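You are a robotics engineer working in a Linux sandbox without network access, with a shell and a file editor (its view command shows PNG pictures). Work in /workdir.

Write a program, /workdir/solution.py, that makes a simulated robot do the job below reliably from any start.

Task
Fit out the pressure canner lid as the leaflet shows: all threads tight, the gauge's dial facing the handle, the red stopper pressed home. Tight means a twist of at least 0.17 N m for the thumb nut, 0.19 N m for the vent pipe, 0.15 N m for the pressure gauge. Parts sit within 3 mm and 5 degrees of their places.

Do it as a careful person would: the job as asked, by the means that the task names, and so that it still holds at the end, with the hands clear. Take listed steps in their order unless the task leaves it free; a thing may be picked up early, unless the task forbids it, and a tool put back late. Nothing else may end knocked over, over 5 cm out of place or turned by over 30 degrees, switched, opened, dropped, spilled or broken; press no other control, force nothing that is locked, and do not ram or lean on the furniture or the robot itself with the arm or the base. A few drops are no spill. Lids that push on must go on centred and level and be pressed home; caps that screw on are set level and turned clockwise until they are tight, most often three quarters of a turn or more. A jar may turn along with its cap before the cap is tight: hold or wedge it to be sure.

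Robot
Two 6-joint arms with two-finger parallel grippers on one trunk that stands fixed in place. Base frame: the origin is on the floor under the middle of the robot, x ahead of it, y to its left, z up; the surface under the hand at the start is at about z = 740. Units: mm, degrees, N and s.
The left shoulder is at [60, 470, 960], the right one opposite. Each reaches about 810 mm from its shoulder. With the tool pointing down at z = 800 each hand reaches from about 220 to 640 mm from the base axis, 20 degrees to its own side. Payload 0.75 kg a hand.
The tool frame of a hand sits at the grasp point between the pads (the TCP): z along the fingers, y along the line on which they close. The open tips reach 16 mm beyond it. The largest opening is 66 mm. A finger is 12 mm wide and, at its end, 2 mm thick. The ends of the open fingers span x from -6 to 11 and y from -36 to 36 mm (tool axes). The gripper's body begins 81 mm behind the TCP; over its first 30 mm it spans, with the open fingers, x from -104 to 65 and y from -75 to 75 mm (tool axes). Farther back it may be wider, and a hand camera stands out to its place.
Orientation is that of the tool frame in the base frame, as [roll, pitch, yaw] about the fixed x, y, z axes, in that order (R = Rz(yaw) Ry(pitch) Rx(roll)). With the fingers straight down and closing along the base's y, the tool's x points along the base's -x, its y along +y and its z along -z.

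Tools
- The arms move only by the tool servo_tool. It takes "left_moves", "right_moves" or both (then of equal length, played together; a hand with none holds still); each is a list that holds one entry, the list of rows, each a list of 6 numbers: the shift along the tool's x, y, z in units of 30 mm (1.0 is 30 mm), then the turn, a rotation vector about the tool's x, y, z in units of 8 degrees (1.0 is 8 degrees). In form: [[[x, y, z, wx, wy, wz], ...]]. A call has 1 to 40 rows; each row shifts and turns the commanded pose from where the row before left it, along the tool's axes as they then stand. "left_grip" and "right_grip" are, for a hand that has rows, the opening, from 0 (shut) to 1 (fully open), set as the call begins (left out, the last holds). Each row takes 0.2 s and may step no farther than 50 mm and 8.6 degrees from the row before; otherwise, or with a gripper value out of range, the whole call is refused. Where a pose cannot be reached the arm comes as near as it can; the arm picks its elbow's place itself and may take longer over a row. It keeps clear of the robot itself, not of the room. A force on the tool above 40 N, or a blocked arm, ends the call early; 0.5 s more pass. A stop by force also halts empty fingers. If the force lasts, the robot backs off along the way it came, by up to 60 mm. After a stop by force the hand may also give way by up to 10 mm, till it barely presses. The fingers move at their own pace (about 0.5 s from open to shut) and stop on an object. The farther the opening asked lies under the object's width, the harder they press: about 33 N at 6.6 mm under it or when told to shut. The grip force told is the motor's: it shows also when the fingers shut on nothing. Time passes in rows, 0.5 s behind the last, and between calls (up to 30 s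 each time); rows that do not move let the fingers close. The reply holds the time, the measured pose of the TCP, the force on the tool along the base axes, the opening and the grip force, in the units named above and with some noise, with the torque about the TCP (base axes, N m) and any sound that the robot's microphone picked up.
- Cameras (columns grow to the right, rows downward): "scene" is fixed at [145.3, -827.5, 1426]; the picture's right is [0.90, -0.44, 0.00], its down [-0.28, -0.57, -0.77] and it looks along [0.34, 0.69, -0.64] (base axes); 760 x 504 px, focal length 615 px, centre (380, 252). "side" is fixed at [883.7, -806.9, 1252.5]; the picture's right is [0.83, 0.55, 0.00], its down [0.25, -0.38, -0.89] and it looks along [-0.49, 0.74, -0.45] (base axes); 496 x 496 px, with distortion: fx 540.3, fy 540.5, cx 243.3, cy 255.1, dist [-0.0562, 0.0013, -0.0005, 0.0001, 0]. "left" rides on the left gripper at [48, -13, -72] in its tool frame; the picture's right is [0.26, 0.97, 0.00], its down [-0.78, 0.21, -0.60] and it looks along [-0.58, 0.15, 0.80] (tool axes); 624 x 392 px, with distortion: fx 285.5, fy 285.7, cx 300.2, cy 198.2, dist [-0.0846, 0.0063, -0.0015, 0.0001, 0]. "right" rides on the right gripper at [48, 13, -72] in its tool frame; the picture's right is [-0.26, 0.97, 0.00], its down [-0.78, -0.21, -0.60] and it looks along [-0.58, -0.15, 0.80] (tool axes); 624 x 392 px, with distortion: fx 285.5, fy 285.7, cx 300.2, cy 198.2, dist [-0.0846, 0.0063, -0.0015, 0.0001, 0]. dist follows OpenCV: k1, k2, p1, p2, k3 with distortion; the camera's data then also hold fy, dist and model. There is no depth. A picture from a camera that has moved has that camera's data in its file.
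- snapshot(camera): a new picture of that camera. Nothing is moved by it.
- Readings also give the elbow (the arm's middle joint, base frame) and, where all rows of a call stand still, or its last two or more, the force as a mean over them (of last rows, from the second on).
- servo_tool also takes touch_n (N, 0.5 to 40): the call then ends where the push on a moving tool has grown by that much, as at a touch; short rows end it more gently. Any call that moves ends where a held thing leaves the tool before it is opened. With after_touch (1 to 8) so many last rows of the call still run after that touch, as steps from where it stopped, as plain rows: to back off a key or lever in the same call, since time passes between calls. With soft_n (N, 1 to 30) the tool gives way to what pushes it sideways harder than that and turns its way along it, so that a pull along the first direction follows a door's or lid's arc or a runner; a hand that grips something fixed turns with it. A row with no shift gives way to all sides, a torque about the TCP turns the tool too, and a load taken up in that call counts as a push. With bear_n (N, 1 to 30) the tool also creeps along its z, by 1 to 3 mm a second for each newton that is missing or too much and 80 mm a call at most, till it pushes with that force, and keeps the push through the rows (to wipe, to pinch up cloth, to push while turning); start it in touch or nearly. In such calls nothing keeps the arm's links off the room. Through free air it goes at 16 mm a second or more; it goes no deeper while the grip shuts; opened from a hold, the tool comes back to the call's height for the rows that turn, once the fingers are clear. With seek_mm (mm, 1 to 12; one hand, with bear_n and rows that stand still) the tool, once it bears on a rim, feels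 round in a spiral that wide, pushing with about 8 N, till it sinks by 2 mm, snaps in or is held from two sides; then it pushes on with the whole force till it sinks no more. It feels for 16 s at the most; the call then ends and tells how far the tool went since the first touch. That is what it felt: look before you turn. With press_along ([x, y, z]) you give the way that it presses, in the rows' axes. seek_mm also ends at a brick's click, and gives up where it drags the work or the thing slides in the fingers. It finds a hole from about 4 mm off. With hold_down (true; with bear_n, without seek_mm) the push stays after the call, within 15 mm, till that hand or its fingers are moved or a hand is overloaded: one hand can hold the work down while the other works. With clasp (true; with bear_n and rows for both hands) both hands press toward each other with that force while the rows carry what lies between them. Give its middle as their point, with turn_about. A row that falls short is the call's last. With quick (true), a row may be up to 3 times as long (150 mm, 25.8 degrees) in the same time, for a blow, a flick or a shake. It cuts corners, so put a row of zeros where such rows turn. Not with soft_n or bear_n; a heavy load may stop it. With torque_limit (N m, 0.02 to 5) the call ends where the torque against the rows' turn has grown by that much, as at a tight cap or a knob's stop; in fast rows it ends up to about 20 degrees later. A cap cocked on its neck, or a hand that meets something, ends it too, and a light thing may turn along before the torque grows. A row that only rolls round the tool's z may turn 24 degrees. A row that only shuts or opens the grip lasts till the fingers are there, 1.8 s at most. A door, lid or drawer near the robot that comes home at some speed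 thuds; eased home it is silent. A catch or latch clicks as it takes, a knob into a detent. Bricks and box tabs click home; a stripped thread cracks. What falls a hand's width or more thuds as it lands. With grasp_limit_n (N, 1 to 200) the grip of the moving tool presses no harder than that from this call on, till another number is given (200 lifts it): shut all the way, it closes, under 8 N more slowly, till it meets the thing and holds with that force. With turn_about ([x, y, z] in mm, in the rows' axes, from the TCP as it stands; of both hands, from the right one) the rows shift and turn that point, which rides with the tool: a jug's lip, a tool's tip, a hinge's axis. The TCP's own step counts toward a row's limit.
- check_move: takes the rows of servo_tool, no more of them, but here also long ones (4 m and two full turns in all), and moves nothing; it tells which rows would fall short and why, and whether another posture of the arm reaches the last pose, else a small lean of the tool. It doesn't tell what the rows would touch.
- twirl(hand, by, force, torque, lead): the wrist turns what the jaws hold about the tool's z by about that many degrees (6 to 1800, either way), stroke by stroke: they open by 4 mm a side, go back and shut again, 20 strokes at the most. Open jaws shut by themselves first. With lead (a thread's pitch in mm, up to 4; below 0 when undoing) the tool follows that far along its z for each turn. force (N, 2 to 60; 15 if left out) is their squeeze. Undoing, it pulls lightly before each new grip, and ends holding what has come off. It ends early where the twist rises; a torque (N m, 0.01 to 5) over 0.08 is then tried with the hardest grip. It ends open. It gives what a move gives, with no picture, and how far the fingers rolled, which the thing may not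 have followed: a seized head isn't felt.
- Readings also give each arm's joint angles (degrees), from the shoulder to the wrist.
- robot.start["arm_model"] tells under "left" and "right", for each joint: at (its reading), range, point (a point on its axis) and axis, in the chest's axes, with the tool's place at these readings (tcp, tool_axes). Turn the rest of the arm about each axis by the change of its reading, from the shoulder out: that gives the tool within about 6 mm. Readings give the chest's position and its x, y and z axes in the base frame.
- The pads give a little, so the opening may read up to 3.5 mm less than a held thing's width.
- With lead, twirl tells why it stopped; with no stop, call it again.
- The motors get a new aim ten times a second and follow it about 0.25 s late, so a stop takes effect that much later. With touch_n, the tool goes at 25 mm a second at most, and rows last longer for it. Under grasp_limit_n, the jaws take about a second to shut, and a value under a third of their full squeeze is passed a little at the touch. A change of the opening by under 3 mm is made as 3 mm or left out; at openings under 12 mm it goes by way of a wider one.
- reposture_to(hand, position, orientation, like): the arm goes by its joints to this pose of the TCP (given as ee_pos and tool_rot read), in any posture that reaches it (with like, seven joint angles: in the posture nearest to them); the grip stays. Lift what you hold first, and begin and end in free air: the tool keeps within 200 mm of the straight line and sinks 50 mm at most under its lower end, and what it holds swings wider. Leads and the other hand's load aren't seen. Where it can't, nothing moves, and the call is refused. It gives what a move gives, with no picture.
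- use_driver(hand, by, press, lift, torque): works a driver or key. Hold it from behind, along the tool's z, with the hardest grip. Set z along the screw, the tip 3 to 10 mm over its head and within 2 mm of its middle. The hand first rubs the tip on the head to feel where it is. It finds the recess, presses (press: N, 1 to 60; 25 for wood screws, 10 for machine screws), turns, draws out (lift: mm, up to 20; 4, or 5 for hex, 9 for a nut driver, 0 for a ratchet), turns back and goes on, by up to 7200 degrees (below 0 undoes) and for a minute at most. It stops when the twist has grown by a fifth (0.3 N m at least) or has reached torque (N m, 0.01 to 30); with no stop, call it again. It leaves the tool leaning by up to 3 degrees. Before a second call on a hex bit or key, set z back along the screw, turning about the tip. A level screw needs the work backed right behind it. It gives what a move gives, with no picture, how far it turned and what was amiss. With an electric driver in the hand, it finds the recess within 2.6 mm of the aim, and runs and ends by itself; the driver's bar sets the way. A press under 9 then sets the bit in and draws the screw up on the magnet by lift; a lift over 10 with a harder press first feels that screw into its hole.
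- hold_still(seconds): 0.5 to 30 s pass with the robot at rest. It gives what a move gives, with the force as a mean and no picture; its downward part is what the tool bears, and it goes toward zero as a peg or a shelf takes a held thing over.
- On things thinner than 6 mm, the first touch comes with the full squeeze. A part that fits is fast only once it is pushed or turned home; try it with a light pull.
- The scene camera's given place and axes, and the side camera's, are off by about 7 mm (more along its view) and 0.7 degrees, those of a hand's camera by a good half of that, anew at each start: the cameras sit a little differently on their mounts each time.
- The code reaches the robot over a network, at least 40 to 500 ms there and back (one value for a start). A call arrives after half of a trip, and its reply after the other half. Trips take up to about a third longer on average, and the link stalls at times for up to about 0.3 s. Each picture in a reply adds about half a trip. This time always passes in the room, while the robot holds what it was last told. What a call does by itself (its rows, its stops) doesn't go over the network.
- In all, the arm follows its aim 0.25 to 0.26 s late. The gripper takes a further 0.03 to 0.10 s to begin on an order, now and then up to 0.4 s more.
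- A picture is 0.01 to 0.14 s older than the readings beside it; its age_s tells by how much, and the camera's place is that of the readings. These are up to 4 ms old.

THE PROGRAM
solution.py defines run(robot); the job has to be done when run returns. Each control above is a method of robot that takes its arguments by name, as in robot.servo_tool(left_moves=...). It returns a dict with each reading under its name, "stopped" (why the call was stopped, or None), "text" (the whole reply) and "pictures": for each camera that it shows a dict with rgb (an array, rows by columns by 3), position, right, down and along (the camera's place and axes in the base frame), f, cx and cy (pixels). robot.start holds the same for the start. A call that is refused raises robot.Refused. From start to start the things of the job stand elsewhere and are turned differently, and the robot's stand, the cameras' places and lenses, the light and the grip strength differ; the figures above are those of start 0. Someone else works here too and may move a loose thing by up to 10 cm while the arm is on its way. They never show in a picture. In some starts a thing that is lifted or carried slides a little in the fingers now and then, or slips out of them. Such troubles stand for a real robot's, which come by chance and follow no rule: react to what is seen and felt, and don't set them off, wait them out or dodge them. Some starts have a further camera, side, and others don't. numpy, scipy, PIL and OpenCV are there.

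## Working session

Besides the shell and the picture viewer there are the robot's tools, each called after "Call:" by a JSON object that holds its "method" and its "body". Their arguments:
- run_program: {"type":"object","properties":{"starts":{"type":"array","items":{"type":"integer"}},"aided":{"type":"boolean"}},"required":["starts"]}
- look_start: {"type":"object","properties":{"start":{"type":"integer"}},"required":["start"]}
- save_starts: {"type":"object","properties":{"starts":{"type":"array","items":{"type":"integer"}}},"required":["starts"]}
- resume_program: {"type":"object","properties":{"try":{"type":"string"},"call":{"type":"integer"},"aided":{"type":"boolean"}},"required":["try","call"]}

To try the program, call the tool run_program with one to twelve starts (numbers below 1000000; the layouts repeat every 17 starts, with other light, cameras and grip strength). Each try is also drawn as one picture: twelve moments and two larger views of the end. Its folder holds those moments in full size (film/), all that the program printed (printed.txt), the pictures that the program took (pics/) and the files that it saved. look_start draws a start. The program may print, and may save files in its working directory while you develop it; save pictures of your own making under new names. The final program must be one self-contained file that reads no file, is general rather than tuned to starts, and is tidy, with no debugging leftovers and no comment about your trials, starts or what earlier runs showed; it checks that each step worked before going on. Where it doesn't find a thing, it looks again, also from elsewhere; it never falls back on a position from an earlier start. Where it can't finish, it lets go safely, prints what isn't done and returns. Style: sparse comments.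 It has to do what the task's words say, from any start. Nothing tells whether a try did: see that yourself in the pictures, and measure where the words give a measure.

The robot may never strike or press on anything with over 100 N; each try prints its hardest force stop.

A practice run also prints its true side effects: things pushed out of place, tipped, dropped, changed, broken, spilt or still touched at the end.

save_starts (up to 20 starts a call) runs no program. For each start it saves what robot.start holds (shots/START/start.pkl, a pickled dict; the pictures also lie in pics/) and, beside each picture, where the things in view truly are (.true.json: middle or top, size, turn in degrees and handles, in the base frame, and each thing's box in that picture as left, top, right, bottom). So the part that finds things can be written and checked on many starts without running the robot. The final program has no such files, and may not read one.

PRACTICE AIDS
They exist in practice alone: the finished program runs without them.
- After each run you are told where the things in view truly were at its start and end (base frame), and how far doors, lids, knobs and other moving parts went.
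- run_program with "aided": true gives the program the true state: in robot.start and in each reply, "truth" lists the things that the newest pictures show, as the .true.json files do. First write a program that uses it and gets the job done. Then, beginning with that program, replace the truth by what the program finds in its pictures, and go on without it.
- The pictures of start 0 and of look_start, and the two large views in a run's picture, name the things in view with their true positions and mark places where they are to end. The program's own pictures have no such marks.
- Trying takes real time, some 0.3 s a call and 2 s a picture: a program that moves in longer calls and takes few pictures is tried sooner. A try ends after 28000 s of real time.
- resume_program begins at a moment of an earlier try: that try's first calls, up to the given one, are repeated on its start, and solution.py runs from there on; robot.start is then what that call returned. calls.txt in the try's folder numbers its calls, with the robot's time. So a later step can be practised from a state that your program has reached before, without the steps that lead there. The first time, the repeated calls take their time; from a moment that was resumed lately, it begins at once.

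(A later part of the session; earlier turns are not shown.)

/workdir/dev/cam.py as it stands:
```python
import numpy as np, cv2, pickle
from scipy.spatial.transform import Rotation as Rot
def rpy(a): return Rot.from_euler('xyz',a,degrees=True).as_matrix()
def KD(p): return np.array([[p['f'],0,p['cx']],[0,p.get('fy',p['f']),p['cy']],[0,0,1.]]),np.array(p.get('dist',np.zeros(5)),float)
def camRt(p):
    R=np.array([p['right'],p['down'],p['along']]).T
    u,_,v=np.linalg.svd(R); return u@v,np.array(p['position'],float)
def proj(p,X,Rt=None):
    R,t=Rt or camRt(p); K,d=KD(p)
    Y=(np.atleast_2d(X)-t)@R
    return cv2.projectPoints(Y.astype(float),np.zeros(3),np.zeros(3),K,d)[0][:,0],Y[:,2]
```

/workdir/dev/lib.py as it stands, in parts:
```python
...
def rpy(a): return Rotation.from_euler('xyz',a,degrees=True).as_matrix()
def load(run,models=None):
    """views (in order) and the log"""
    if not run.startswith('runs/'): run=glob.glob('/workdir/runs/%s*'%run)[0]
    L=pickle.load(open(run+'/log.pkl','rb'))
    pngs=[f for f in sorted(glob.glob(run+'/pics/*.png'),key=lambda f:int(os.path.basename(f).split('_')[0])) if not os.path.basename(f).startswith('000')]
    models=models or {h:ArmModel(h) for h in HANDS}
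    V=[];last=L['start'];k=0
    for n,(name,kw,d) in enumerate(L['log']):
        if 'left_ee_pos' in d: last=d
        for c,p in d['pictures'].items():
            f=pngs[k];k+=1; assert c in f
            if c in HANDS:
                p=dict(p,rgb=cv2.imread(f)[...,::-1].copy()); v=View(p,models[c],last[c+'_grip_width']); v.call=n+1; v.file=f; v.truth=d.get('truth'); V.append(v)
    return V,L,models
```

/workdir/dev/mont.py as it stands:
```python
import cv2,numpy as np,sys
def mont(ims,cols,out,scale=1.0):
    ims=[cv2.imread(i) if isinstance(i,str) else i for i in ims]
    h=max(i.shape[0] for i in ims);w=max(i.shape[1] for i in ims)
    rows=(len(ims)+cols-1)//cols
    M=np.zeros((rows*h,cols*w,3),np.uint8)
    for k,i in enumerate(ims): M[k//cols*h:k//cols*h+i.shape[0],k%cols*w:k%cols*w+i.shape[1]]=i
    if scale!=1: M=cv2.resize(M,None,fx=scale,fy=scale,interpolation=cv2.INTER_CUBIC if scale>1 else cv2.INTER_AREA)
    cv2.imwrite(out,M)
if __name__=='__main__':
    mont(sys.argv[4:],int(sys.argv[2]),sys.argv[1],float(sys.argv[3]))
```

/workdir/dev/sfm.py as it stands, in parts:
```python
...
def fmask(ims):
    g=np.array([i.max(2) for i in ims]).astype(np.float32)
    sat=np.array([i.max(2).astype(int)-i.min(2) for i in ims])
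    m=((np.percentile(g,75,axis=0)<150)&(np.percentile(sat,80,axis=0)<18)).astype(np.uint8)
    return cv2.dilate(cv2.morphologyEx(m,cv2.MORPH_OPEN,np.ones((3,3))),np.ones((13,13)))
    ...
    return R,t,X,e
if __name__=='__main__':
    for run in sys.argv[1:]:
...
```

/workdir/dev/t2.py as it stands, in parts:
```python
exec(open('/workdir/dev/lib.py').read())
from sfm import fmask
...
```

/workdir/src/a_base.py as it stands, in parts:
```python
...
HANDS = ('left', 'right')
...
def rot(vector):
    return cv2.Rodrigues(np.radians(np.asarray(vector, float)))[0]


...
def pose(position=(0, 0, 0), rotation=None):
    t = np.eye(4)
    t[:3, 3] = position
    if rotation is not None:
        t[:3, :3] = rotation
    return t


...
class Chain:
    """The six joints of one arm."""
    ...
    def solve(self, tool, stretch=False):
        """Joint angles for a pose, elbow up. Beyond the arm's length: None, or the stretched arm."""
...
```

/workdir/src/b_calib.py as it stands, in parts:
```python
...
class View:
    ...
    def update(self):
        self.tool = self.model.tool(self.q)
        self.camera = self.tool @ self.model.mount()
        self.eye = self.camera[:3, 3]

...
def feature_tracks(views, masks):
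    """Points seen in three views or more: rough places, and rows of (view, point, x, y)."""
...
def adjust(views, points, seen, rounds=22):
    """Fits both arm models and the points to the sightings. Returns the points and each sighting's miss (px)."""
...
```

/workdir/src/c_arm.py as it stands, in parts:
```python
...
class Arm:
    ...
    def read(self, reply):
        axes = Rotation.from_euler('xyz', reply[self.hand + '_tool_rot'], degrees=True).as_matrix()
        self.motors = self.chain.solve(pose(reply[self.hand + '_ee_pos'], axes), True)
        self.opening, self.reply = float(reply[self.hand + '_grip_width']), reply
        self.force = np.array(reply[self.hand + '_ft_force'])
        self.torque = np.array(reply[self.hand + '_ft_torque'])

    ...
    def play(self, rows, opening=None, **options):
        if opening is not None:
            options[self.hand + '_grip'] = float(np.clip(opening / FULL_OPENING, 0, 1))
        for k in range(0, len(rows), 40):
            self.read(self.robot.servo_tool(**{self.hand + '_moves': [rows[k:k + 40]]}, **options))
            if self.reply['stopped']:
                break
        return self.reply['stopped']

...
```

```bash
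cd /workdir; cat > dev/t3.py <<'E'
exec(open('/workdir/dev/lib.py').read())
L=pickle.load(open(sys.argv[1]+'/log.pkl','rb'))
def replay(L,h):
    ch=Chain(h); rd=lambda d: pose(d[h+'_ee_pos'],rpy(d[h+'_tool_rot']))
    C=rd(L['start']); out=[]; q0=ch.solve(C); c0=q0
    for n,(name,kw,d) in enumerate(L['log']):
        if name=='servo_tool' and h+'_moves' in kw:
            cs=[]
            for row in kw[h+'_moves'][0]: C=C@pose(np.array(row[:3])*30,rot(np.array(row[3:])*8)); cs.append(ch.solve(C,True))
            q=ch.solve(rd(d),True); c=cs[-1]
            out.append((n+1,len(cs),c-c0,q-q0,c-q,q,d)); q0=q;c0=c
    return out
if __name__=='__main__':
  for n,k,dc,dq,lag,q,d in replay(L,sys.argv[2])[int(sys.argv[3]):int(sys.argv[4])]:
    f=lambda v:' '.join('%6.2f'%x for x in np.clip(v,-99,99))
    print('%3d %2d'%(n,k),f(dc),'|',f(dq),'|',f(lag))
E
python3 dev/t3.py runs/005_start7 left 11 75
```

```text
 41 11  15.17  69.93 -51.63  -1.20 -18.12  15.35 |  15.66  69.63 -51.56  -0.84 -16.99  15.80 |  -0.21   0.27  -0.21  -0.61  -0.20   0.40
 42  2  -0.05   2.15   2.68  -0.06  -4.38  -0.89 |  -0.01   2.74   0.65   0.00  -3.39  -0.41 |  -0.25  -0.33   1.83  -0.67  -1.19  -0.07
 43  1  -0.14  -1.06   0.62  -0.04  -0.61   0.81 |   0.00  -0.02   1.27  -0.37  -1.02   0.56 |  -0.39  -1.37   1.17  -0.34  -0.78   0.18
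 44  1   0.00  -0.26   0.00  -0.85   1.69   0.62 |  -0.07  -0.06   0.40  -0.82   1.04   0.56 |  -0.32  -1.56   0.77  -0.37  -0.13   0.24
 45  1  -0.00  -0.53   0.00   0.84  -1.86  -0.81 |  -0.10  -0.58   0.10   0.78  -1.53  -0.51 |  -0.22  -1.52   0.67  -0.31  -0.45  -0.07
 46  1   0.00  -0.14   0.00  -0.37   1.00   0.00 |  -0.17  -0.16   0.10  -0.00   0.59  -0.17 |  -0.06  -1.50   0.57  -0.67  -0.04   0.10
 47  1   0.00  -0.07   0.00   0.89  -1.11  -0.48 |   0.00  -0.12   0.12   0.36  -0.55  -0.65 |  -0.06  -1.45   0.45  -0.14  -0.60   0.27
 48  1   0.00  -0.00   0.00  -0.52  -0.16   0.62 |  -0.04  -0.04   0.01   0.11  -0.55   0.11 |  -0.02  -1.41   0.43  -0.77  -0.21   0.78
 50 12  -2.69   1.20  -7.07   0.05   7.61 -93.06 |  -2.43  -0.19  -6.73  -0.44   7.49 -92.27 |  -0.28  -0.02   0.10  -0.29  -0.08  -0.01
 51  2  -0.06   2.35   3.10   0.53  -4.92  -0.03 |  -0.16   2.09   2.56   0.51  -4.49  -0.44 |  -0.17   0.24   0.63  -0.26  -0.51   0.39
 52  1   0.00   0.06  -0.00   0.00  -0.53   0.40 |   0.02   0.13   0.28  -0.10  -0.69   0.36 |  -0.19   0.17   0.35  -0.16  -0.35   0.44
 53  1   0.00   0.00   0.00   0.06  -0.27  -0.53 |  -0.02   0.04  -0.00   0.03  -0.25   0.07 |  -0.17   0.14   0.36  -0.13  -0.36  -0.16
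 55 24   3.73   0.50  -7.61  -0.58   7.59  99.00 |   3.36   0.82  -7.57  -0.21   7.68  99.00 |   0.21  -0.18   0.32  -0.50  -0.45   0.39
 56  2   0.23   2.05   2.88  -0.00  -4.70  -0.53 |   0.01   1.64   1.98  -0.03  -3.94  -0.68 |   0.43   0.24   1.22  -0.48  -1.21   0.54
 57  1   0.00   0.37  -0.00   1.41  -0.02  -0.52 |   0.33   0.29   0.29   0.86  -0.47   0.02 |   0.10   0.31   0.93   0.08  -0.76  -0.01
 58  1   0.00   0.00  -0.00  -1.24  -0.26   0.94 |   0.01   0.09   0.24  -0.42  -0.50   0.36 |   0.09   0.22   0.69  -0.74  -0.52   0.57
 59  1  -0.00  -1.74   0.00  -0.19   0.00   0.05 |   0.06  -0.14   0.11  -0.62  -0.05   0.48 |   0.04  -1.37   0.59  -0.32  -0.47   0.14
 60  1  -0.00  -0.07   0.00   0.47  -0.31  -0.28 |   0.01  -0.06  -0.02   0.34   0.05  -0.02 |   0.03  -1.38   0.60  -0.18  -0.83  -0.13
 61  1   0.00  -0.00   0.00  -0.55   0.01  -0.09 |   0.02  -0.06   0.07  -0.04  -0.10  -0.37 |   0.01  -1.33   0.54  -0.69  -0.72   0.15
 62  1   0.00  -0.00   0.00  -0.12  -0.06   0.52 |   0.00  -0.06   0.01  -0.48   0.01   0.08 |   0.01  -1.27   0.53  -0.34  -0.79   0.59
 64  3   0.00  -4.11  -4.90   0.00   9.12  -0.54 |   0.02  -3.80  -4.14   0.04   8.26   0.05 |  -0.01  -1.58  -0.23  -0.38   0.07   0.01
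 65 13  -7.69 -20.88  47.32   0.61 -25.94 -97.48 |  -7.49 -21.34  46.29   0.66 -25.48 -97.54 |  -0.21  -1.12   0.80  -0.43  -0.40   0.06
 66  2  -0.05   5.44   1.10  -0.47  -4.80   0.00 |  -0.37   4.17   0.84   0.06  -4.50  -0.63 |   0.11   0.15   1.07  -0.95  -0.70   0.69
 67  1  -0.00  -0.00  -0.00   1.02   0.77  -0.81 |  -0.04   0.08   0.22   0.50  -0.08  -0.78 |   0.15   0.07   0.85  -0.43   0.15   0.66
 68  1  -0.00  -1.51  -0.00  -0.36  -0.92   0.44 |   0.03  -0.23   0.09  -0.30  -0.33   0.73 |   0.12  -1.21   0.75  -0.50  -0.44   0.37
 70 13  -2.12  -2.36  -4.27  -0.87   6.43 -91.48 |  -1.63  -2.57  -3.24  -0.78   5.95 -91.02 |  -0.36  -1.00  -0.28  -0.59   0.04  -0.09
 71  2  -0.11   5.12   2.24   0.43  -5.45  -0.21 |  -0.08   3.56   1.48   0.08  -5.16  -0.32 |  -0.39   0.56   0.48  -0.25  -0.25   0.01
 72  1   0.00  -0.00   0.00  -0.61  -0.54   0.70 |  -0.20   0.36  -0.00  -0.27  -0.32   0.28 |  -0.19   0.20   0.48  -0.59  -0.47   0.44
 73  1  -0.00  -1.54   0.00   0.90  -0.10  -1.00 |   0.02  -0.37   0.04   0.82  -0.21  -0.94 |  -0.21  -0.97   0.43  -0.51  -0.36   0.38
 74  1   0.00   0.00   0.00  -0.44   0.00   0.53 |   0.00  -0.06   0.06  -0.17  -0.07   0.52 |  -0.21  -0.91   0.38  -0.78  -0.28   0.39
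 76 24   3.90  -2.51  -3.81  -0.23   6.62  99.00 |   3.48  -2.32  -3.57  -0.47   6.60  99.00 |   0.20  -1.10   0.14  -0.54  -0.26   0.72
 77  2   0.03   5.03   2.22   0.29  -5.32   0.16 |   0.04   3.13   2.18   0.07  -5.43   0.01 |   0.19   0.80   0.18  -0.32  -0.15   0.87
 78  1   0.00   0.00   0.00   0.07  -0.63   0.06 |   0.04   0.25   0.10  -0.00  -0.34   0.54 |   0.16   0.55   0.09  -0.25  -0.44   0.39
 79  1   0.00  -1.79  -0.00  -0.04  -0.31  -0.37 |   0.03  -0.31  -0.04   0.23  -0.54  -0.52 |   0.12  -0.93   0.12  -0.52  -0.21   0.54
 80  1   0.00   1.69   0.00  -0.37   0.34   0.48 |  -0.01   0.23   0.00  -0.45   0.07   0.29 |   0.13   0.54   0.12  -0.44   0.05   0.72
 82  3   0.00  -8.40  -3.19   0.18   9.75  -0.40 |   0.06  -6.75  -2.80   0.13   9.42  -0.07 |   0.07  -1.11  -0.27  -0.40   0.38   0.39
 83 12  -1.92 -14.97  32.38   0.37 -16.44 -91.54 |  -1.62 -15.36  31.56   0.61 -16.11 -91.33 |  -0.22  -0.72   0.55  -0.64   0.05   0.19
 84  2   0.51   7.32   1.39  -0.29  -6.73  -0.12 |   0.32   5.95   1.54   0.12  -6.57  -0.60 |  -0.03   0.65   0.39  -1.05  -0.11   0.67
 85  1  -0.00   0.00  -0.00  -0.70  -0.22   1.09 |   0.16   0.13   0.18  -0.66  -0.52   0.81 |  -0.19   0.53   0.22  -1.09   0.19   0.95
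 86  1  -0.00  -1.66   0.00  -0.58   0.00   0.64 |   0.04  -0.63   0.02  -0.86   0.02   0.96 |  -0.23  -0.50   0.20  -0.81   0.16   0.62
 87  1   0.00   1.55   0.00   0.34  -0.18  -0.30 |   0.04   0.19   0.07  -0.08  -0.04   0.11 |  -0.27   0.85   0.13  -0.38   0.03   0.21
 89 13  -3.33  -5.54  -3.66   0.98   8.02 -94.09 |  -3.49  -3.85  -3.17   1.47   7.42 -94.50 |  -0.11  -0.84  -0.36  -0.88   0.62   0.62
 90  2   0.43   6.88   1.85  -0.40  -6.91   0.38 |   0.05   5.58   1.08  -0.37  -6.31   0.03 |   0.27   0.46   0.41  -0.91   0.02   0.97
 91  1   0.00  -1.56   0.00   0.52  -0.02  -0.59 |   0.11  -0.51  -0.02   0.41   0.18  -0.64 |   0.16  -0.60   0.43  -0.80  -0.18   1.02
 92  1  -0.00   1.44   0.00  -0.44   0.04   0.66 |   0.19   0.19   0.13  -0.62  -0.05   0.90 |  -0.02   0.65   0.30  -0.62  -0.09   0.77
 93  1   0.00  -0.00   0.00  -0.33  -0.31   0.49 |   0.04   0.32   0.02   0.07  -0.15   0.08 |  -0.06   0.33   0.28  -1.03  -0.25   1.18
 94  1   0.00  -1.42  -0.00  -0.18  -0.10   0.26 |  -0.10  -0.38  -0.03  -0.18  -0.08   0.45 |   0.04  -0.71   0.31  -1.02  -0.27   0.99
 96 24   4.63  -4.51  -3.04   0.62   7.69  99.00 |   4.56  -4.51  -2.55   0.28   7.24  99.00 |   0.11  -0.71  -0.18  -0.69   0.18   0.99
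 97  2  -0.36   6.68   1.95   0.03  -7.18   0.00 |  -0.16   5.21   1.54   0.05  -6.97   0.11 |  -0.10   0.77   0.23  -0.70  -0.03   0.88
 98  1   0.00   0.00   0.00   0.18  -0.21  -0.42 |   0.07   0.24   0.01  -0.17  -0.22   0.21 |  -0.17   0.53   0.21  -0.36  -0.02   0.25
 99  1   0.00  -1.44  -0.00  -0.01   0.37  -0.01 |  -0.02  -0.23   0.01   0.12   0.10  -0.22 |  -0.15  -0.68   0.21  -0.49   0.25   0.47
101  3  -0.00 -10.12  -3.58  -0.00  13.30   0.45 |  -0.43 -10.61  -3.15   0.19  13.83  -0.27 |   0.28  -0.19  -0.23  -0.68  -0.28   1.19
102 13  15.92  -2.28  12.08  -0.45  -9.20 -74.68 |  16.09  -2.21  11.44  -1.10  -9.17 -73.26 |   0.11  -0.25   0.41  -0.03  -0.31  -0.22
103  2  -0.32   7.59   1.49   0.42  -7.91  -0.45 |  -0.18   6.43   1.64   0.31  -8.01  -0.96 |  -0.03   0.91   0.26   0.08  -0.21   0.29
104  1   0.00   0.00   0.00   0.62  -0.15  -0.29 |  -0.07   0.38   0.03   0.30  -0.15  -0.13 |   0.04   0.53   0.23   0.39  -0.21   0.13
105  1   0.00  -1.19  -0.00   0.47  -0.07  -0.25 |  -0.08  -0.00   0.00   1.31  -0.06  -1.00 |   0.12  -0.66   0.23  -0.44  -0.22   0.89
106  1  -0.00  -0.15   0.00  -0.48  -0.00   0.50 |   0.00  -0.42   0.03  -0.72  -0.21   0.72 |   0.12  -0.39   0.20  -0.20  -0.01   0.67
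107  1   0.00   0.00   0.00   0.32   0.13  -0.48 |  -0.08  -0.37   0.04   0.13   0.06  -0.09 |   0.20  -0.02   0.16  -0.01   0.07   0.28
108  1  -0.00   1.22   0.00   0.23  -0.04  -0.29 |   0.04   0.17   0.15  -0.07  -0.18   0.20 |   0.16   1.03   0.01   0.29   0.21  -0.21
109  1  -0.00  -0.00   0.00   0.07  -0.17  -0.11 |  -0.04   0.28   0.11   0.77  -0.14  -1.40 |   0.20   0.76  -0.10  -0.41   0.18   1.08
111 12  -3.12  -6.94  -2.77  -1.19   8.48 -91.81 |  -2.65  -5.77  -2.36  -1.34   8.10 -90.62 |  -0.27  -0.41  -0.51  -0.26   0.57  -0.11
112  2  -0.06   7.60   1.91   0.24  -7.82  -0.37 |  -0.08   6.09   1.63  -0.02  -7.27  -0.43 |  -0.25   1.10  -0.22   0.00   0.02  -0.05
113  1   0.00   0.00   0.00  -0.05  -0.87  -0.05 |  -0.07   0.25  -0.04   0.59  -0.49  -0.78 |  -0.18   0.85  -0.18  -0.63  -0.36   0.68
114  1   0.00  -1.56   0.00  -0.01  -0.03   0.57 |   0.00  -0.30  -0.02  -0.40  -0.25   0.65 |  -0.18  -0.41  -0.16  -0.25  -0.14   0.60
```

```bash
cd /workdir; python3 - <<'E'
import sys; sys.argv=['x','runs/005_start7']; __name__='x'
exec(open('dev/t3.py').read())
R=replay(L,'left'); pj=None
for n,k,dc,dq,lag,q,d in R:
    j=np.array(d['left_joint angles'])[[0,1,3,4,5,6]]
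    f=lambda v:' '.join('%6.2f'%x for x in np.clip(v,-99,99))
    if 102<=n<=132: print('%3d %2d'%(n,k),f(dc),'|',f(j-pj),'|',f(lag+q-j),'|',f(j[3:]),d['left_ft_torque'],d['clock'])
    pj=j
E
```

```text
102 13  15.92  -2.28  12.08  -0.45  -9.20 -74.68 |  16.10  -2.10  11.40  -1.10  -9.10 -73.40 |   0.12  -0.33   0.46  -0.14  -0.35  -0.03 |  -0.90  39.00  32.70 [0.18, 0.31, 0.08] 126.9
103  2  -0.32   7.59   1.49   0.42  -7.91  -0.45 |  -0.20   6.40   1.70   0.30  -8.00  -1.00 |   0.00   0.86   0.25  -0.02  -0.26   0.52 |  -0.60  31.00  31.70 [0.23, 0.22, -0.05] 127.9
104  1   0.00   0.00   0.00   0.62  -0.15  -0.29 |  -0.10   0.30   0.00   0.40  -0.10  -0.20 |   0.10   0.56   0.25   0.20  -0.31   0.43 |  -0.20  30.90  31.50 [0.15, 0.14, -0.09] 128.7
105  1   0.00  -1.19  -0.00   0.47  -0.07  -0.25 |   0.00   0.00   0.00   1.10  -0.10  -0.70 |   0.10  -0.63   0.25  -0.43  -0.27   0.88 |   0.90  30.80  30.80 [0.2, 0.27, -0.09] 129.4
106  1  -0.00  -0.15   0.00  -0.48  -0.00   0.50 |  -0.10  -0.40   0.00  -0.60  -0.20   0.50 |   0.20  -0.38   0.25  -0.31  -0.07   0.88 |   0.30  30.60  31.30 [0.15, 0.28, 0.06] 130.2
107  1   0.00   0.00   0.00   0.32   0.13  -0.48 |   0.00  -0.30   0.10   0.00   0.00   0.00 |   0.20  -0.08   0.15   0.01   0.06   0.40 |   0.30  30.60  31.30 [0.1, 0.27, 0.03] 131.0
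108  1  -0.00   1.22   0.00   0.23  -0.04  -0.29 |   0.00   0.10   0.10   0.00  -0.10   0.20 |   0.20   1.04   0.05   0.24   0.11  -0.09 |   0.30  30.50  31.50 [0.14, 0.29, 0.0] 131.8
109  1  -0.00  -0.00   0.00   0.07  -0.17  -0.11 |   0.00   0.20   0.20   0.80  -0.20  -1.40 |   0.20   0.84  -0.15  -0.49   0.14   1.20 |   1.10  30.30  30.10 [0.06, 0.04, -0.06] 132.6
111 12  -3.12  -6.94  -2.77  -1.19   8.48 -91.81 |  -2.70  -5.70  -2.40  -1.50   8.00 -90.50 |  -0.22  -0.40  -0.53  -0.18   0.63  -0.11 |  -0.40  38.30 -60.40 [-0.23, -0.29, 0.03] 135.7
112  2  -0.06   7.60   1.91   0.24  -7.82  -0.37 |   0.00   6.20   1.60  -0.10  -7.20  -0.30 |  -0.28   1.00  -0.22   0.16   0.01  -0.18 |  -0.50  31.10 -60.70 [0.12, 0.24, 0.0] 136.7
113  1   0.00   0.00   0.00  -0.05  -0.87  -0.05 |  -0.10   0.20   0.00   0.60  -0.50  -0.80 |  -0.18   0.80  -0.22  -0.48  -0.36   0.56 |   0.10  30.60 -61.50 [0.2, 0.26, -0.1] 137.5
114  1   0.00  -1.56   0.00  -0.01  -0.03   0.57 |   0.00  -0.40   0.00  -0.30  -0.30   0.50 |  -0.18  -0.36  -0.22  -0.20  -0.09   0.64 |  -0.20  30.30 -61.00 [0.14, 0.23, -0.05] 138.4
116  3   0.00 -11.85  -3.88  -0.06  15.90   0.17 |  -0.30 -11.80  -3.50   0.00  15.00   0.10 |   0.12  -0.41  -0.59  -0.26   0.81   0.70 |  -0.20  45.30 -60.90 [-0.19, -0.22, 0.12] 139.7
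117 12   7.46  28.41 -29.41  -0.10   3.57  97.21 |   7.80  27.30 -29.40  -0.30   4.20  97.80 |  -0.22   0.70  -0.61  -0.06   0.18   0.11 |  -0.50  49.50  36.90 [-0.07, 0.04, 0.06] 142.7
118  2  -0.40   3.75   1.56   0.20  -5.84  -0.58 |  -0.40   3.80   0.40   0.20  -5.20  -0.50 |  -0.22   0.65   0.55  -0.06  -0.46   0.03 |  -0.30  44.30  36.40 [0.22, 0.2, -0.03] 143.6
119  1  -0.00   0.25   0.00   0.18   1.53  -0.22 |  -0.10   0.50   0.00   0.40   1.20  -0.60 |  -0.12   0.39   0.55  -0.28  -0.13   0.41 |   0.10  45.50  35.80 [-0.1, -0.29, 0.0] 144.4
120  1   0.00  -1.26  -0.00   0.35  -0.77  -0.35 |   0.00   0.00   0.10  -0.10  -0.30   0.00 |  -0.12  -0.86   0.45   0.17  -0.60   0.07 |   0.00  45.20  35.80 [0.18, 0.28, -0.04] 145.2
121  1   0.00  -0.19  -0.00   0.03  -0.25   0.01 |   0.00  -0.20   0.10   0.00  -0.50   0.00 |  -0.12  -0.85   0.35   0.20  -0.36   0.08 |   0.00  44.70  35.80 [0.18, 0.26, 0.05] 146.0
122  1  -0.00  -0.14  -0.00   0.20  -0.19  -0.17 |   0.00  -0.20   0.10   0.50  -0.40  -0.30 |  -0.12  -0.80   0.25  -0.10  -0.14   0.21 |   0.50  44.30  35.50 [0.23, 0.25, -0.02] 146.8
123  1   0.00  -0.07   0.00  -0.37   0.37   0.37 |   0.00  -0.20   0.10  -0.40   0.00   0.20 |  -0.12  -0.67   0.15  -0.07   0.23   0.38 |   0.10  44.30  35.70 [-0.19, -0.17, 0.05] 147.6
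124  1   0.00   0.00   0.00   0.26   0.03  -0.28 |   0.00   0.00   0.00   0.00   0.00   0.00 |  -0.12  -0.67   0.15   0.19   0.26   0.10 |   0.10  44.30  35.70 [-0.16, -0.17, 0.05] 148.3
126 13  -1.91  -3.88  -2.14  -0.52   4.91 -91.61 |  -1.80  -4.00  -1.40  -0.30   4.90 -91.80 |  -0.23  -0.55  -0.59  -0.03   0.26   0.29 |  -0.20  49.20 -56.10 [-0.14, -0.26, -0.08] 151.7
127  2   0.17   5.22   1.87   0.24  -5.49   0.22 |  -0.10   4.00   0.70   0.10  -4.70   0.40 |   0.04   0.67   0.58   0.11  -0.53   0.11 |  -0.10  44.50 -55.70 [0.17, 0.27, 0.02] 152.6
128  1   0.00   0.16   0.00   0.27   0.97  -0.48 |   0.00   0.30   0.30   0.10   0.00  -0.20 |   0.04   0.53   0.28   0.28   0.44  -0.17 |   0.00  44.50 -55.90 [-0.05, -0.18, -0.05] 153.4
129  1  -0.00  -1.33  -0.00   0.04  -0.93  -0.14 |   0.20   0.00   0.00   0.00   0.10   0.00 |  -0.16  -0.80   0.28   0.32  -0.58  -0.31 |   0.00  44.60 -55.90 [0.18, 0.26, -0.03] 154.2
130  1   0.00  -0.09   0.00  -0.42  -0.12   0.10 |   0.00  -0.20   0.00   0.00  -0.50  -0.30 |  -0.16  -0.69   0.28  -0.10  -0.20   0.09 |   0.00  44.10 -56.20 [0.15, 0.3, 0.09] 155.0
131  1   0.00   0.00   0.00  -0.12   0.77   0.43 |   0.00  -0.10   0.00  -0.30   0.40   0.10 |  -0.16  -0.59   0.28   0.07   0.16   0.42 |  -0.30  44.50 -56.10 [-0.22, -0.23, 0.06] 155.8
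```

```bash
cd /workdir; cat > dev/t4.py <<'E'
exec(open('/workdir/dev/lib.py').read())
from sfm import fmask
V,L,mod=load('005')
M={h:fmask([v.rgb for v in V if v.model.hand==h and v.opening>65])==0 for h in HANDS}
for S0 in (V[:18],[v for v in V if v.opening>65]):
    for m in mod.values(): m.values*=0
    for v in V: v.update()
    P,S=feature_tracks(S0,[M[v.model.hand] for v in S0]); P,e,play,C=adjust(S0,P,S)
    print(len(P),len(S),np.median(e),np.bincount(S[e<1,0].astype(int)));print(mod['left'].values);print(mod['right'].values);print(np.sqrt(np.diag(C))[:21])
pickle.dump({h:mod[h].values for h in HANDS},open('dev/cal_7.pkl','wb'))
mont([v.rgb[...,::-1] for v in V[:18]],4,'v/a.png',0.7)
mont([v.rgb[:300,100:520,::-1] for v in V[18:36]+V[42:55]],6,'v/b.png',0.78)
print([(i,v.opening) for i,v in enumerate(V) if v.opening<65])
E
python3 dev/t4.py
```

```text
263 1178 0.2468160982847697 [  8   1   3  14 142  74 125 135  37  32   2  22  39 120  50  92  87  30]
[-0.41 -0.34  0.01  0.98  0.19  2.07  0.   -0.    0.    0.03 -0.08 -0.    3.43 -1.32 -3.64  0.14 -0.08 -0.04  0.01  0.79 -0.24]
[-0.09 -0.19 -0.46  0.8   0.5  -2.21  0.    0.01  0.    0.   -0.02  0.   -5.27 -3.53  6.71 -0.24 -0.1  -0.04 -0.01 -0.79  0.24]
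[0.1  0.19 0.15 0.03 0.08 0.45 0.   0.01 0.03 0.09 0.14 0.   0.29 0.48 0.61 0.05 0.06 0.44 1.   0.81 0.92]
473 2411 0.28878390957017536 [  6   2   3  21 134  90 141 137  35  32   3  20  44 105  54  95  77  39   0   1   0   0   0   0   0   0   0   1   0   0   0  74  62 117  67  45 104  11   0  12  16  11   1   0  64  17  83  83  58  78]
[-0.49 -0.16 -0.06  1.02  0.26  2.05  0.   -0.01  0.01  0.09 -0.11 -0.    3.54 -1.33 -3.52  0.22 -0.13 -0.04  0.01 -0.09 -0.31]
[-0.14 -0.08 -0.39  0.78  0.51 -2.21  0.    0.01 -0.01  0.01 -0.06 -0.   -5.34 -3.89  6.59 -0.29 -0.1  -0.03 -0.01  0.09  0.31]
[0.09 0.14 0.12 0.02 0.06 0.44 0.   0.01 0.02 0.08 0.1  0.   0.17 0.42 0.43 0.02 0.03 0.44 1.   0.75 0.83]
[(37, 49.9), (38, 35.1), (39, 25.0), (40, 12.0), (41, 0.0), (54, 35.1), (55, 0.0)]
```

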